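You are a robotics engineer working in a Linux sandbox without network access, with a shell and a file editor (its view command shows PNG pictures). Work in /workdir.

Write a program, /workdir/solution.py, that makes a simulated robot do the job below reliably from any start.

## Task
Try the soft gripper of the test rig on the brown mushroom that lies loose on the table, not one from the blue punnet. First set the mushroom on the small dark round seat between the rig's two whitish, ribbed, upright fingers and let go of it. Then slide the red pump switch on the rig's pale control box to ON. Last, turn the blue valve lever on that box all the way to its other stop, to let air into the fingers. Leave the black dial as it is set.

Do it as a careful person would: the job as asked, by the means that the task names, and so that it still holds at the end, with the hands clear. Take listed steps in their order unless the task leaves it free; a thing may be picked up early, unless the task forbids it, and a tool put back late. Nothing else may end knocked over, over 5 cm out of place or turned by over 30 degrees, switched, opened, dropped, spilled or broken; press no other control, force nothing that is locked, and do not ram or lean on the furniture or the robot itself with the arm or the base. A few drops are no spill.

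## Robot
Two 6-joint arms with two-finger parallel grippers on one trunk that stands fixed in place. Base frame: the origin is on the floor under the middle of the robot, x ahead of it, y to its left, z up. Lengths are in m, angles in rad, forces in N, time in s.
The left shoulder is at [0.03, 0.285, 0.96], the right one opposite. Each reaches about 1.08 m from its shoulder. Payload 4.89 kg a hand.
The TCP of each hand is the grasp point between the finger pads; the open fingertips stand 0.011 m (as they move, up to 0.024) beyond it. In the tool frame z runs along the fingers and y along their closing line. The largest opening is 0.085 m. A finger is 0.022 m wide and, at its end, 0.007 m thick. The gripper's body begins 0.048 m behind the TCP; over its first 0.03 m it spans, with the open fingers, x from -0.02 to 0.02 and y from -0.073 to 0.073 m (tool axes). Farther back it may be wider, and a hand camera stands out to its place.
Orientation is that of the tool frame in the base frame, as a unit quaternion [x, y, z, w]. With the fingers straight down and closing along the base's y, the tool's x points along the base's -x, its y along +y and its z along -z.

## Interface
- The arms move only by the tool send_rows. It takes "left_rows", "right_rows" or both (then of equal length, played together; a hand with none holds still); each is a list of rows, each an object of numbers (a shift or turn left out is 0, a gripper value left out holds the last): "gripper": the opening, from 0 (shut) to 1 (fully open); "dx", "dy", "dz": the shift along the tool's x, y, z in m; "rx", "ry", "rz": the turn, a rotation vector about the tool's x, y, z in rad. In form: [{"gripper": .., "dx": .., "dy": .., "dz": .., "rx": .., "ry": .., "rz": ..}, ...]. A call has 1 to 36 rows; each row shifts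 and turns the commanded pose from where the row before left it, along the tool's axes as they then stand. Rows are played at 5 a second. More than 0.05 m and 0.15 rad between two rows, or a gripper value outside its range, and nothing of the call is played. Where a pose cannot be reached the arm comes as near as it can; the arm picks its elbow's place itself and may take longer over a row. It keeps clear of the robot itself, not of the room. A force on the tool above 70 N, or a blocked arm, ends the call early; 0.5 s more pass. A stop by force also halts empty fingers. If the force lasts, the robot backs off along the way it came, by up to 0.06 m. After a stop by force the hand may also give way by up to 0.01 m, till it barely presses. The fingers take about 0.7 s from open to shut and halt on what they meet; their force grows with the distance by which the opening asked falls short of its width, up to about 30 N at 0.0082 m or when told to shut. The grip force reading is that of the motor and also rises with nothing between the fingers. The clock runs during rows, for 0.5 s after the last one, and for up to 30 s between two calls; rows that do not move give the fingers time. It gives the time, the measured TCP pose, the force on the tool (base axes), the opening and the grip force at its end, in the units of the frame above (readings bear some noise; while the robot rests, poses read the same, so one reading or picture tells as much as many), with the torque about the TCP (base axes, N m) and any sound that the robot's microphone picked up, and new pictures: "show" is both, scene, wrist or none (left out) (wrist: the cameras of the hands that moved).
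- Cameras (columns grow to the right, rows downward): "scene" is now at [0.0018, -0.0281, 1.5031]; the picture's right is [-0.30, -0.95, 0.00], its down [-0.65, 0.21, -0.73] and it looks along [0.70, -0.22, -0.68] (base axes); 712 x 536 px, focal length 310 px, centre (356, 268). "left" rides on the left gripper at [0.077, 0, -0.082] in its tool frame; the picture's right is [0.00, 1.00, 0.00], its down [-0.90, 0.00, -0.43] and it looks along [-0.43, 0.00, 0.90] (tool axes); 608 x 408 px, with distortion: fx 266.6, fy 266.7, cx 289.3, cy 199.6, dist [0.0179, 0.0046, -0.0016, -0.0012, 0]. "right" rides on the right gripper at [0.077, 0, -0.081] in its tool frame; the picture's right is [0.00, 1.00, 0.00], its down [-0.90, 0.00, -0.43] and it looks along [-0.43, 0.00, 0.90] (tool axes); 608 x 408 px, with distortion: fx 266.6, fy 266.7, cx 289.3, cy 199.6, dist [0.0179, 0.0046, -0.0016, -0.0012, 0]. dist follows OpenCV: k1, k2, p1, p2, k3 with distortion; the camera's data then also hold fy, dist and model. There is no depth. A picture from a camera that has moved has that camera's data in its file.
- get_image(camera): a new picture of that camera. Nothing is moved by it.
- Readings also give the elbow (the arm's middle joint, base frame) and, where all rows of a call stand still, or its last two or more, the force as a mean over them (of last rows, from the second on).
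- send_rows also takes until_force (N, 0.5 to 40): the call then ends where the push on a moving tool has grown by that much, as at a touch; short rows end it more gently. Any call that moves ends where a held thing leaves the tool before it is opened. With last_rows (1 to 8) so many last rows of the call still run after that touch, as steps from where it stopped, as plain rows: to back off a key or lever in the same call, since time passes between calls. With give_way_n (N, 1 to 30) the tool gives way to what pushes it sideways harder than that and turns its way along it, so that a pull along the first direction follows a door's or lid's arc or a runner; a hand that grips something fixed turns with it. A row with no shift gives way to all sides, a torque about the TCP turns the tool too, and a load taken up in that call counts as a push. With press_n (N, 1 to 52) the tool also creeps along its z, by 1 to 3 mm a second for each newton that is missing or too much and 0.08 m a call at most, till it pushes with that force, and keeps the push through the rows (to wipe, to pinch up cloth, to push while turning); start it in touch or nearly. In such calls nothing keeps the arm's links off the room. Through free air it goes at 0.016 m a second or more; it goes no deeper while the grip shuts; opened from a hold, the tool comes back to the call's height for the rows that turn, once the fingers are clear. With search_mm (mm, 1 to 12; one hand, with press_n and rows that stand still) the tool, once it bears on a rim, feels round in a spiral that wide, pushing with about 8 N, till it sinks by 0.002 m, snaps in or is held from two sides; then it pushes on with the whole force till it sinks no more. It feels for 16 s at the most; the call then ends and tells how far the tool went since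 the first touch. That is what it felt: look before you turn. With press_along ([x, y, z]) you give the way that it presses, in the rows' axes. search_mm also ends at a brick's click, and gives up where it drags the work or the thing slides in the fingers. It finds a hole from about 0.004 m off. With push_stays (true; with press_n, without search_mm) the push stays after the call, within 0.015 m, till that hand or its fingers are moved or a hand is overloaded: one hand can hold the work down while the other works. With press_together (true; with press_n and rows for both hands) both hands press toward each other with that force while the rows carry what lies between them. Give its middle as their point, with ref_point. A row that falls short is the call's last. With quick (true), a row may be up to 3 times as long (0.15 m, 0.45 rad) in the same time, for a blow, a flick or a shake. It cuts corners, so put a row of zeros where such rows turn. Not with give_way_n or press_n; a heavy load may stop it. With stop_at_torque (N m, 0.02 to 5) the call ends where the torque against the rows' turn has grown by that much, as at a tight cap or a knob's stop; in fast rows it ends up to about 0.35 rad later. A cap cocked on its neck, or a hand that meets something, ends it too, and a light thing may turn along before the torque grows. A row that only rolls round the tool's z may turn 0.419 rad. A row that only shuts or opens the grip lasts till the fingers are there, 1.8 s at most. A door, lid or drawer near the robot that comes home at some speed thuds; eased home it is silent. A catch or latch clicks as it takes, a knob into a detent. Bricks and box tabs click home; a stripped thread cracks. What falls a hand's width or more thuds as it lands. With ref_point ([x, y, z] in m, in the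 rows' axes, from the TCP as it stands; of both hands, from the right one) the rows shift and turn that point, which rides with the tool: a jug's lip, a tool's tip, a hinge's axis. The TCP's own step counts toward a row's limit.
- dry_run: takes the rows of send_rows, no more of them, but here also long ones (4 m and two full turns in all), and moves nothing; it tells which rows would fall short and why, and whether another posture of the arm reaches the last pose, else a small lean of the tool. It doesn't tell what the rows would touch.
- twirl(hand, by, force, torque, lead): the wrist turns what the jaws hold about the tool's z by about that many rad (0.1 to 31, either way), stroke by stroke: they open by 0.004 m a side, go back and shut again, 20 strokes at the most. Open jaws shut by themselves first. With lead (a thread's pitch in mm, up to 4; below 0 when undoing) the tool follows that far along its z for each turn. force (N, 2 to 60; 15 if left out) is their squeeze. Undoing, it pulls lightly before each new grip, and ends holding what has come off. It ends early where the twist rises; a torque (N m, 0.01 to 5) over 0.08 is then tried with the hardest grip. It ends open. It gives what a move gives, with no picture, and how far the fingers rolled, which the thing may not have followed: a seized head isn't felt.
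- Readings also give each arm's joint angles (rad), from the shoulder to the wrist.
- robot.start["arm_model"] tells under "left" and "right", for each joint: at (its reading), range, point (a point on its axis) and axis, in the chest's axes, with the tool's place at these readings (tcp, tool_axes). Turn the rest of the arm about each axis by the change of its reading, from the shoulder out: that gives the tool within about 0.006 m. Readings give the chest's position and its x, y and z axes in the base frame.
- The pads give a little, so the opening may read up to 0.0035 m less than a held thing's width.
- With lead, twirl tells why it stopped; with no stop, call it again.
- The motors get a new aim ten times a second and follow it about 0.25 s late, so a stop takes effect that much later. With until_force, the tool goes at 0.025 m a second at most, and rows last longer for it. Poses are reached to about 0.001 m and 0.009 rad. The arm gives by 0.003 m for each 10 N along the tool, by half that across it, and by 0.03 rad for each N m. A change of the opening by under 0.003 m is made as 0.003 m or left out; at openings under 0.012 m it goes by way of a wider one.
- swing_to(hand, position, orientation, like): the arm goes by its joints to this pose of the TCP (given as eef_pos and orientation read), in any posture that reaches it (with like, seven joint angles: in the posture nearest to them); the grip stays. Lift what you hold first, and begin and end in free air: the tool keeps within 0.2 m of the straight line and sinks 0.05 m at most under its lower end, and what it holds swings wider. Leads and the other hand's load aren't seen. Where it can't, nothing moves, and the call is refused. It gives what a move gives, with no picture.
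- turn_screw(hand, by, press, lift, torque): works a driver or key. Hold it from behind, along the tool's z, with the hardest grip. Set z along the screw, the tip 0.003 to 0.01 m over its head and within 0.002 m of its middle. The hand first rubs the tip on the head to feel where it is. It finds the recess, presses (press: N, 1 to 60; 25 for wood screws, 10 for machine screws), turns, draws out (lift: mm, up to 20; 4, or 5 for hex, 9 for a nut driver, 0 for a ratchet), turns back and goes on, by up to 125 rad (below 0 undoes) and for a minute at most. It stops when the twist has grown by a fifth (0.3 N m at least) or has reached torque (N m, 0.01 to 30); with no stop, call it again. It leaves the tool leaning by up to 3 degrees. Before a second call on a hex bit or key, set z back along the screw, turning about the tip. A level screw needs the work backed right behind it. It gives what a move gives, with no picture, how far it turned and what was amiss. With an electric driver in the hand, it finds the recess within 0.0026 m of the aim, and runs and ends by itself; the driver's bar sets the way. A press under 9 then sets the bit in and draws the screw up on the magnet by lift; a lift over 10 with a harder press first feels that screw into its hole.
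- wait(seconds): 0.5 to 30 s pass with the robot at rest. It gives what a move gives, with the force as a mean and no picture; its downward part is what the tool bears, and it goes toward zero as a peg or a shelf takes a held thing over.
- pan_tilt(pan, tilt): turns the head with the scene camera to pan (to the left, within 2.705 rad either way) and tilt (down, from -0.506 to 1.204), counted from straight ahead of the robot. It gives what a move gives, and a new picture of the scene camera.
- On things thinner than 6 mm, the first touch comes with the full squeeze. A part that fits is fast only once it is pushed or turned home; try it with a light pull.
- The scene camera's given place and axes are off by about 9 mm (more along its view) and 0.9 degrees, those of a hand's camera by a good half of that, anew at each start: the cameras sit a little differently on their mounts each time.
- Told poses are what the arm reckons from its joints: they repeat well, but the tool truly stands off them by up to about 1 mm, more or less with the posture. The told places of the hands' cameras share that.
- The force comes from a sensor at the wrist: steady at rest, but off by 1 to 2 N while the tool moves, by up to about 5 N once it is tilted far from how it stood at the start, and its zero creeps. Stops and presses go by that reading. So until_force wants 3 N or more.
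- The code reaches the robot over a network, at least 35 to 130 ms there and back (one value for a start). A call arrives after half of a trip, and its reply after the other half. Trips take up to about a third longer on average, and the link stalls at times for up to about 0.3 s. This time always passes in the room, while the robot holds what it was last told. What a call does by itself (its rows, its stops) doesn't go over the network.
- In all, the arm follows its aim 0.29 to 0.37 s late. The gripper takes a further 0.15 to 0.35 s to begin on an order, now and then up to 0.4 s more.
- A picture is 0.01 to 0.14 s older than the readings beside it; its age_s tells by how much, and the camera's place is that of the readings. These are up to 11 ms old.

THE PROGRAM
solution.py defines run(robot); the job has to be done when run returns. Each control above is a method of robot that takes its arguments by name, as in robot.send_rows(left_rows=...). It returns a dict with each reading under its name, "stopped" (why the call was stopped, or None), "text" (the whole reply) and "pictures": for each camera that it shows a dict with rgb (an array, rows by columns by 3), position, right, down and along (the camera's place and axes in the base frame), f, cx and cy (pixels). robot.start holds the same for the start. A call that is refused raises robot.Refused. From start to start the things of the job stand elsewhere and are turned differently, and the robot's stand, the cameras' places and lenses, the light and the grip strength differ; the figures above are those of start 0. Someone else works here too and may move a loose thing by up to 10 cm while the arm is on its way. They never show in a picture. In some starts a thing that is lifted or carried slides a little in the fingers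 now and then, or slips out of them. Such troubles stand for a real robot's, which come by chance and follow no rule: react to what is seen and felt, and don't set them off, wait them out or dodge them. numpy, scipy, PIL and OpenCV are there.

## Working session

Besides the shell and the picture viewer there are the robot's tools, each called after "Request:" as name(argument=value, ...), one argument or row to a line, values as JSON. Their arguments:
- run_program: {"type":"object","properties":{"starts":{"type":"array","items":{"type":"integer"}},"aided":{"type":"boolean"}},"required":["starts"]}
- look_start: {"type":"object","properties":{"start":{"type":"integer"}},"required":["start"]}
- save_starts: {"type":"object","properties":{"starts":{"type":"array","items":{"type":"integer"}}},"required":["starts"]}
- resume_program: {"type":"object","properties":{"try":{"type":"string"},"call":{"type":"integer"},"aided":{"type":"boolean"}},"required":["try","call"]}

Start 0 reads:
time: 0.0
left_eef_pos: [0.5311, 0.1788, 1.1872]
left_orientation: [0.001, 1.0, 0.0, 0.0]
left_contact_force: [0.0, 0.0, 0.0]
left_ft_torque: [0.0, 0.0, 0.0]
left_gripper_width: 0.0853
left_grip_force: 0.0
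left_joint angles: [0.218, 0.054, 0.0, 1.401, 1.456, 1.571, 0.216]
left_elbow: [0.081, 0.4081, 1.384]
right_eef_pos: [0.5108, -0.3839, 1.231]
right_orientation: [0.0, 1.0, 0.0, 0.0]
right_contact_force: [0.0, 0.0, 0.0]
right_ft_torque: [0.0, 0.0, 0.0]
right_gripper_width: 0.0853
right_grip_force: 0.1
right_joint angles: [-0.222, -0.117, 0.0, 1.454, 1.337, 1.571, -0.222]
right_elbow: [0.0131, -0.402, 1.3821]
chest position: [0.0, 0.0001, 0.96]
chest axes: [[1.0, 0.0, 0.0], [0.0, 1.0, 0.0], [0.0, 0.0, 1.0]]
head pan, tilt: [-0.309, 0.752]
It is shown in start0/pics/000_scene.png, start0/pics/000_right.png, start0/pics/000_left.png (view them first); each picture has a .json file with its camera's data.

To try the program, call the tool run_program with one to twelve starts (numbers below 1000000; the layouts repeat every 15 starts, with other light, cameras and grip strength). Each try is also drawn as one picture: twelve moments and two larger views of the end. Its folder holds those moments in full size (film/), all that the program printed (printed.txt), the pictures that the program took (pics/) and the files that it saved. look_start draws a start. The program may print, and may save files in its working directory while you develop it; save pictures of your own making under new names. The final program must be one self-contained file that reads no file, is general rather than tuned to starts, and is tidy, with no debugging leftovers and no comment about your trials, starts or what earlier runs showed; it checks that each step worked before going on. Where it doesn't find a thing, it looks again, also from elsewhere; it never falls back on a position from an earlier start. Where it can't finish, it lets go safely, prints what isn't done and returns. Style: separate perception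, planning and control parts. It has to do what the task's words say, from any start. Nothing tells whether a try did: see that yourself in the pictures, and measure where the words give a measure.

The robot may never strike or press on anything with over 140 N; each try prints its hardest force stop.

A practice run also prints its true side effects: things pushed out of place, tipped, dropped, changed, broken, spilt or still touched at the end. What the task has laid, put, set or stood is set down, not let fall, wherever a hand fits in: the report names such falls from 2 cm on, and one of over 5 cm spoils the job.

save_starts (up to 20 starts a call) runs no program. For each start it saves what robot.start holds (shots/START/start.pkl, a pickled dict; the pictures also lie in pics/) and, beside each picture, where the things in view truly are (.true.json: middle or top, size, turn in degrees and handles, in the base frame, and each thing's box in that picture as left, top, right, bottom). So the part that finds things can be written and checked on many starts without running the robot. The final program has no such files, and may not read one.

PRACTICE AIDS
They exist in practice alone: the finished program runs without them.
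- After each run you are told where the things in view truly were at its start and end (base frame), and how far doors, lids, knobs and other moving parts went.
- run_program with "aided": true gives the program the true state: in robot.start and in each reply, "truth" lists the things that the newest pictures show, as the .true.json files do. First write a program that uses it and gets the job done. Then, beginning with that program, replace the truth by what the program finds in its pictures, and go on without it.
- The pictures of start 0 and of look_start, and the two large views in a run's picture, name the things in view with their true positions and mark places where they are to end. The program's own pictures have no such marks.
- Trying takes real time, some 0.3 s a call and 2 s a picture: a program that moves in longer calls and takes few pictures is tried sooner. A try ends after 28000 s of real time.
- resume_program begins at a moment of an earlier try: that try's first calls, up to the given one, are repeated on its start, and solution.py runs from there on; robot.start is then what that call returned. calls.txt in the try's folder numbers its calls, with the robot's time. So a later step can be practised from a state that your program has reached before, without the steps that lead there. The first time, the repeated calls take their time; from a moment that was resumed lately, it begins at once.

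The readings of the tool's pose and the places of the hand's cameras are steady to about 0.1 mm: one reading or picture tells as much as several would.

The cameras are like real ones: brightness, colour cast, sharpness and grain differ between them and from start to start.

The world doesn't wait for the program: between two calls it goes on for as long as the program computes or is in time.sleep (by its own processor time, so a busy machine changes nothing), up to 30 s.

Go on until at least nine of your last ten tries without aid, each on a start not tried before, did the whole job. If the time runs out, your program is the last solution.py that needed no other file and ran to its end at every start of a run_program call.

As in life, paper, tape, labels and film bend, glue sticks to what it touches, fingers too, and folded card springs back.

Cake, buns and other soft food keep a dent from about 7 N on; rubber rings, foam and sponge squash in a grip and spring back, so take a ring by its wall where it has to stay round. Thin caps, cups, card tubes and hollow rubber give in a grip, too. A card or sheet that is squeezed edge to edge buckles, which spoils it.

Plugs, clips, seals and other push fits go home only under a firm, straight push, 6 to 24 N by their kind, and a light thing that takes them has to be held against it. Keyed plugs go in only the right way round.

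```bash
cd /workdir; ls -laR . | head -50; cat start0/pics/*.json; nproc; free -g
```

```text
.:
total 16
drwxr-xr-x  4 agent agent 4096 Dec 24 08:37 .
drwxr-xr-x 22 root  root  4096 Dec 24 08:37 ..
drwxr-xr-x  2 agent agent 4096 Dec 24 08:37 pics
drwxr-xr-x  3 agent agent 4096 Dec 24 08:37 start0

./pics:
total 8
drwxr-xr-x 2 agent agent 4096 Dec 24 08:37 .
drwxr-xr-x 4 agent agent 4096 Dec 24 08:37 ..

./start0:
total 12
drwxr-xr-x 3 agent agent 4096 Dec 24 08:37 .
drwxr-xr-x 4 agent agent 4096 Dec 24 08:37 ..
drwxr-xr-x 2 agent agent 4096 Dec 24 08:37 pics

./start0/pics:
total 1260
drwxr-xr-x 2 agent agent   4096 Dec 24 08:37 .
drwxr-xr-x 3 agent agent   4096 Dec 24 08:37 ..
-rw-r--r-- 1 agent agent    273 Jan  1  1970 000_left.json
-rw-r--r-- 1 agent agent 359122 Jan  1  1970 000_left.png
-rw-r--r-- 1 agent agent    275 Jan  1  1970 000_right.json
-rw-r--r-- 1 agent agent 381749 Jan  1  1970 000_right.png
-rw-r--r-- 1 agent agent    199 Jan  1  1970 000_scene.json
-rw-r--r-- 1 agent agent 523751 Jan  1  1970 000_scene.png
{"position": [0.4541, 0.1792, 1.2686], "right": [0.0007, 1.0, 0.0012], "down": [0.9029, -0.0012, 0.4299], "along": [0.4299, 0.0008, -0.9029], "f": 266.6, "cx": 289.3, "cy": 199.6, "fy": 266.7, "dist": [0.0179, 0.0046, -0.0016, -0.0012, 0], "model": "radial", "age_s": 0.08}{"position": [0.4339, -0.3832, 1.3126], "right": [0.0001, 1.0, 0.0009], "down": [0.9026, -0.0005, 0.4306], "along": [0.4306, 0.0009, -0.9026], "f": 266.6, "cx": 289.3, "cy": 199.6, "fy": 266.7, "dist": [0.0179, 0.0046, -0.0016, -0.0012, 0], "model": "radial", "age_s": 0.093}{"position": [0.0018, -0.0281, 1.5031], "right": [-0.3046, -0.9525, 0.0], "down": [-0.6503, 0.208, -0.7306], "along": [0.6959, -0.2225, -0.6828], "f": 309.5, "cx": 356.0, "cy": 268.0, "age_s": 0.082}2
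               total        used        free      shared  buff/cache   available
Mem:               3           0           3           0           0           3
Swap:              0           0           0
```

View /workdir/start0/pics/000_scene.png

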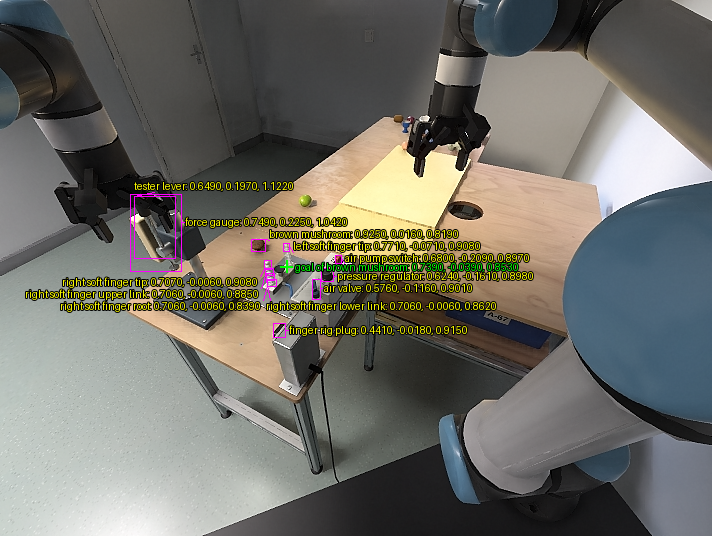

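View /workdir/start0/pics/000_right.png

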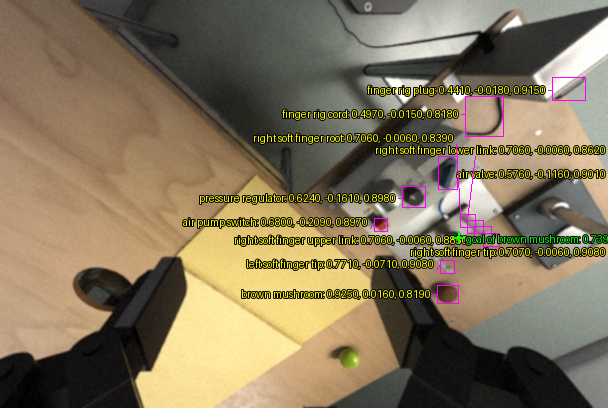

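View /workdir/start0/pics/000_left.png

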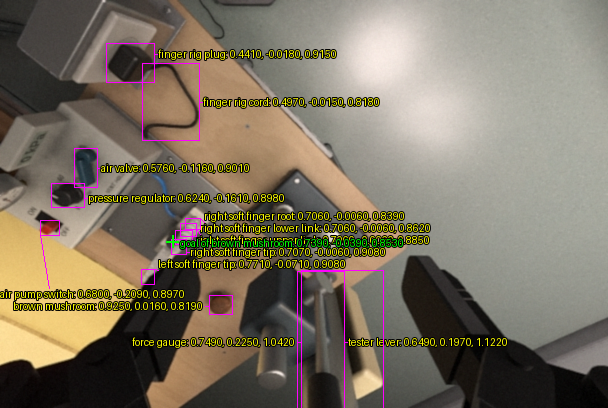

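Request:
save_starts(
  starts=[0,1,2,3,4,5,6,7,8,9,10,11,12,13,14,15,16,17,18,19],
)

```text
shots/0: start.pkl, pics/000_scene.true.json, pics/000_right.true.json, pics/000_left.true.json
shots/1: start.pkl, pics/000_scene.true.json, pics/000_right.true.json, pics/000_left.true.json
shots/2: start.pkl, pics/000_scene.true.json, pics/000_right.true.json, pics/000_left.true.json
shots/3: start.pkl, pics/000_scene.true.json, pics/000_right.true.json, pics/000_left.true.json
shots/4: start.pkl, pics/000_scene.true.json, pics/000_right.true.json, pics/000_left.true.json
shots/5: start.pkl, pics/000_scene.true.json, pics/000_right.true.json, pics/000_left.true.json
shots/6: start.pkl, pics/000_scene.true.json, pics/000_right.true.json, pics/000_left.true.json
shots/7: start.pkl, pics/000_scene.true.json, pics/000_right.true.json, pics/000_left.true.json
shots/8: start.pkl, pics/000_scene.true.json, pics/000_right.true.json, pics/000_left.true.json
shots/9: start.pkl, pics/000_scene.true.json, pics/000_right.true.json, pics/000_left.true.json
shots/10: start.pkl, pics/000_scene.true.json, pics/000_right.true.json, pics/000_left.true.json
shots/11: start.pkl, pics/000_scene.true.json, pics/000_right.true.json, pics/000_left.true.json
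shots/12: start.pkl, pics/000_scene.true.json, pics/000_right.true.json, pics/000_left.true.json
shots/13: start.pkl, pics/000_scene.true.json, pics/000_right.true.json, pics/000_left.true.json
shots/14: start.pkl, pics/000_scene.true.json, pics/000_right.true.json, pics/000_left.true.json
shots/15: start.pkl, pics/000_scene.true.json, pics/000_right.true.json, pics/000_left.true.json
shots/16: start.pkl, pics/000_scene.true.json, pics/000_right.true.json, pics/000_left.true.json
shots/17: start.pkl, pics/000_scene.true.json, pics/000_right.true.json, pics/000_left.true.json
shots/18: start.pkl, pics/000_scene.true.json, pics/000_right.true.json, pics/000_left.true.json
shots/19: start.pkl, pics/000_scene.true.json, pics/000_right.true.json, pics/000_left.true.json
```

```bash
cd /workdir; ls -la shots/0 shots/0/pics; cat shots/0/pics/000_scene.true.json; python3 -c "
import pickle
d=pickle.load(open('shots/0/start.pkl','rb'))
for k,v in d.items():
    if k=='pictures':
        for c,p in v.items(): print(c,{a:(b if a!='rgb' else b.shape) for a,b in p.items()})
    else: print(k,v)
"; python3 -c "
import cv2,scipy,numpy,sys;print(cv2.__version__,scipy.__version__,numpy.__version__,sys.version)"; pip list 2>/dev/null
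```

```text
shots/0:
total 2592
drwxr-xr-x  3 agent agent    4096 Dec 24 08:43 .
drwxr-xr-x 22 agent agent    4096 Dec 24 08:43 ..
drwxr-xr-x  2 agent agent    4096 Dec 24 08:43 pics
-rw-r--r--  1 agent agent 2638266 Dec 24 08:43 start.pkl

shots/0/pics:
total 1248
drwxr-xr-x 2 agent agent   4096 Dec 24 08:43 .
drwxr-xr-x 3 agent agent   4096 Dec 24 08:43 ..
-rw-r--r-- 1 agent agent    273 Jan  1  1970 000_left.json
-rw-r--r-- 1 agent agent 346061 Jan  1  1970 000_left.png
-rw-r--r-- 1 agent agent   2905 Jan  1  1970 000_left.true.json
-rw-r--r-- 1 agent agent    275 Jan  1  1970 000_right.json
-rw-r--r-- 1 agent agent 374698 Jan  1  1970 000_right.png
-rw-r--r-- 1 agent agent   2854 Jan  1  1970 000_right.true.json
-rw-r--r-- 1 agent agent    199 Jan  1  1970 000_scene.json
-rw-r--r-- 1 agent agent 516168 Jan  1  1970 000_scene.png
-rw-r--r-- 1 agent agent   2885 Jan  1  1970 000_scene.true.json
{"time_s": 0.0, "things": [{"name": "brown mushroom", "centre": [0.925, 0.016, 0.819], "size": [0.049, 0.048, 0.038], "yaw": 110.0, "tilt": 0, "foot_top_z": [0.8, 0.838], "box": [251, 239, 265, 251]}, {"name": "seat between the soft fingers", "top": [0.739, -0.039, 0.853], "size": [0.056, 0.056], "yaw": 135.0}, {"name": "air pump switch", "centre": [0.68, -0.209, 0.897], "handles": [[0.68, -0.209, 0.899]], "moves": "slides", "axis": [-0.71, -0.71, 0.0], "now": 0.0, "shut_open": [0.0, 0.016], "box": [335, 255, 341, 263]}, {"name": "air valve", "centre": [0.576, -0.116, 0.901], "handles": [[0.589, -0.118, 0.906]], "moves": "turns", "axis": [0.0, 0.0, 1.0], "pivot": [0.564, -0.115, 0.888], "now": -50.0, "shut_open": [-50.0, 50.0], "box": [312, 279, 320, 299]}, {"name": "tester lever", "centre": [0.649, 0.197, 1.122], "handles": [[0.641, 0.194, 1.185]], "moves": "turns", "axis": [-0.71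, 0.71, 0.0], "pivot": [0.668, 0.192, 1.05], "now": -0.0, "shut_open": [0.0, 90.0], "box": [134, 196, 175, 258]}, {"name": "force gauge", "centre": [0.749, 0.225, 1.042], "moves": "slides", "axis": [0.0, 0.0, -1.0], "now": -0.0, "shut_open": [0.0, 0.065], "box": [130, 194, 181, 271]}, {"name": "finger rig plug", "centre": [0.441, -0.018, 0.915], "size": [0.036, 0.04, 0.043], "yaw": 135.0, "tilt": 90, "foot_top_z": [0.895, 0.935], "box": [273, 323, 285, 337]}, {"name": "right soft finger tip", "centre": [0.707, -0.006, 0.908], "moves": "turns", "axis": [0.71, 0.71, 0.0], "pivot": [0.709, -0.009, 0.897], "now": -0.0, "shut_open": [0.0, 40.0], "box": [264, 260, 271, 269]}, {"name": "right soft finger upper link", "centre": [0.706, -0.006, 0.885], "moves": "turns", "axis": [0.71, 0.71, 0.0], "pivot": [0.709, -0.009, 0.874], "now": -0.1, "shut_open": [0.0, 40.0], "box": [265, 268, 273, 275]}, {"name": "right soft finger lower link", "centre": [0.706, -0.006, 0.862], "moves": "turns", "axis": [0.71, 0.71, 0.0], "pivot": [0.709, -0.009, 0.851], "now": -0.1, "shut_open": [0.0, 40.0], "box": [266, 273, 274, 280]}, {"name": "pressure regulator", "centre": [0.624, -0.161, 0.898], "handles": [[0.624, -0.161, 0.901]], "moves": "turns", "axis": [0.0, 0.0, -1.0], "pivot": [0.624, -0.161, 0.888], "now": 120.0, "shut_open": [0.0, 270.0], "box": [321, 268, 333, 281]}, {"name": "finger rig cord", "centre": [0.497, -0.015, 0.818], "corners": [[0.446, -0.009, 0.835], [0.549, -0.069, 0.816], [0.555, -0.067, 0.82], [0.508, 0.017, 0.803]], "top_z": 0.885}, {"name": "right soft finger root", "centre": [0.706, -0.006, 0.839], "moves": "turns", "axis": [0.71, 0.71, 0.0], "pivot": [0.709, -0.009, 0.828], "now": -0.2, "shut_open": [0.0, 40.0], "box": [267, 279, 276, 286]}, {"name": "left soft finger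 tip", "centre": [0.771, -0.071, 0.908], "moves": "turns", "axis": [-0.71, -0.71, 0.0], "pivot": [0.769, -0.069, 0.897], "now": -0.0, "shut_open": [0.0, 40.0], "box": [283, 243, 289, 251]}]}stopped None
text time: 0.0
left_eef_pos: [0.5311, 0.1788, 1.1872]
left_orientation: [0.001, 1.0, 0.0, 0.0]
left_contact_force: [0.0, 0.0, 0.0]
left_ft_torque: [0.0, 0.0, 0.0]
left_gripper_width: 0.0853
left_grip_force: 0.0
left_joint angles: [0.218, 0.054, 0.0, 1.401, 1.456, 1.571, 0.216]
left_elbow: [0.081, 0.4081, 1.384]
right_eef_pos: [0.5108, -0.3839, 1.231]
right_orientation: [0.0, 1.0, 0.0, 0.0]
right_contact_force: [0.0, 0.0, 0.0]
right_ft_torque: [0.0, 0.0, 0.0]
right_gripper_width: 0.0853
right_grip_force: 0.1
right_joint angles: [-0.222, -0.117, 0.0, 1.454, 1.337, 1.571, -0.222]
right_elbow: [0.0131, -0.402, 1.3821]
chest position: [0.0, 0.0001, 0.96]
chest axes: [[1.0, 0.0, 0.0], [0.0, 1.0, 0.0], [0.0, 0.0, 1.0]]
head pan, tilt: [-0.309, 0.752]
time 0.0
left_eef_pos [0.5311, 0.1788, 1.1872]
left_orientation [0.001, 1.0, 0.0, 0.0]
left_contact_force [0.0, 0.0, 0.0]
left_ft_torque [0.0, 0.0, 0.0]
left_gripper_width 0.0853
left_grip_force 0.0
left_joint angles [0.218, 0.054, 0.0, 1.401, 1.456, 1.571, 0.216]
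left_elbow [0.081, 0.4081, 1.384]
right_eef_pos [0.5108, -0.3839, 1.231]
right_orientation [0.0, 1.0, 0.0, 0.0]
right_contact_force [0.0, 0.0, 0.0]
right_ft_torque [0.0, 0.0, 0.0]
right_gripper_width 0.0853
right_grip_force 0.1
right_joint angles [-0.222, -0.117, 0.0, 1.454, 1.337, 1.571, -0.222]
right_elbow [0.0131, -0.402, 1.3821]
chest position [0.0, 0.0001, 0.96]
chest axes [[1.0, 0.0, 0.0], [0.0, 1.0, 0.0], [0.0, 0.0, 1.0]]
head pan, tilt [-0.309, 0.752]
scene {'position': array([ 0.0018, -0.0281,  1.5031]), 'right': array([-0.3046, -0.9525,  0.    ]), 'down': array([-0.6503,  0.208 , -0.7306]), 'along': array([ 0.6959, -0.2225, -0.6828]), 'f': 309.5, 'cx': 356.0, 'cy': 268.0, 'age_s': 0.082, 'rgb': (536, 712, 3)}
right {'position': array([ 0.4339, -0.3832,  1.3126]), 'right': array([1.e-04, 1.e+00, 9.e-04]), 'down': array([ 9.026e-01, -5.000e-04,  4.306e-01]), 'along': array([ 4.306e-01,  9.000e-04, -9.026e-01]), 'f': 266.6, 'cx': 289.3, 'cy': 199.6, 'fy': 266.7, 'dist': array([ 0.0179,  0.0046, -0.0016, -0.0012,  0.    ]), 'model': 'radial', 'age_s': 0.093, 'rgb': (408, 608, 3)}
left {'position': array([0.4541, 0.1792, 1.2686]), 'right': array([7.0e-04, 1.0e+00, 1.2e-03]), 'down': array([ 0.9029, -0.0012,  0.4299]), 'along': array([ 4.299e-01,  8.000e-04, -9.029e-01]), 'f': 266.6, 'cx': 289.3, 'cy': 199.6, 'fy': 266.7, 'dist': array([ 0.0179,  0.0046, -0.0016, -0.0012,  0.    ]), 'model': 'radial', 'age_s': 0.08, 'rgb': (408, 608, 3)}
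arm_model {'left': {'at': [0.21764, 0.05376, 0.0, 1.40237, 1.45526, 1.57115, 0.21642], 'range': [[-2.96706, 2.96706], [-1.65806, 1.95477], [0.0, 0.0], [0.03491, 2.86234], [-1.15192, 4.76475], [-2.96706, 2.96706], [-3.05433, 3.05433]], 'point': [[0.06, 0.42, 0.0], [0.0302, 0.2853, 0.0], [0.0302, 0.2853, 0.0], [0.0808, 0.4082, 0.4244], [0.4611, 0.3241, 0.4692], [0.4336, 0.2001, 0.4692], [0.5312, 0.1786, 0.3692]], 'axis': [[0.0, 0.0, -1.0], [0.2159, 0.9764, 0.0], [0.0, 0.0, 0.0], [0.2159, 0.9764, 0.0], [-0.2159, -0.9764, 0.0], [0.9764, -0.2159, -0.0008], [0.0007, -0.0005, 1.0]], 'slides': [False, False, False, False, False, False, False], 'tcp': [0.5311, 0.1787, 0.2271], 'tool_axes': [[-1.0, 0.0011, 0.0007], [0.0011, 1.0, 0.0005], [-0.0007, 0.0005, -1.0]]}, 'right': {'at': [-0.22078, -0.11641, 0.0, 1.45299, 1.33675, 1.57045, -0.22096], 'range': [[-2.96706, 2.96706], [-1.65806, 1.95477], [0.0, 0.0], [0.03491, 2.86234], [-1.15192, 4.76475], [-2.96706, 2.96706], [-3.05433, 3.05433]], 'point': [[0.06, -0.42, 0.0], [0.0902, -0.2854, 0.0], [0.0902, -0.2854, 0.0], [0.0134, -0.4024, 0.4221], [0.3854, -0.4859, 0.5131], [0.4132, -0.362, 0.5131], [0.5108, -0.3839, 0.4131]], 'axis': [[0.0, 0.0, 1.0], [0.219, 0.9757, 0.0], [0.0, 0.0, 0.0], [0.219, 0.9757, 0.0], [-0.219, -0.9757, 0.0], [-0.9757, 0.219, -0.0002], [0.0002, 0.0002, -1.0]], 'slides': [False, False, False, False, False, False, False], 'tcp': [0.5109, -0.3838, 0.271], 'tool_axes': [[-1.0, -0.0001, -0.0002], [-0.0001, 1.0, 0.0002], [0.0002, 0.0002, -1.0]]}}
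4.12.0 1.16.1 2.3.5 3.13.15 (main, Aug  5 2026, 12:25:43) [GCC 15.3.0]
```

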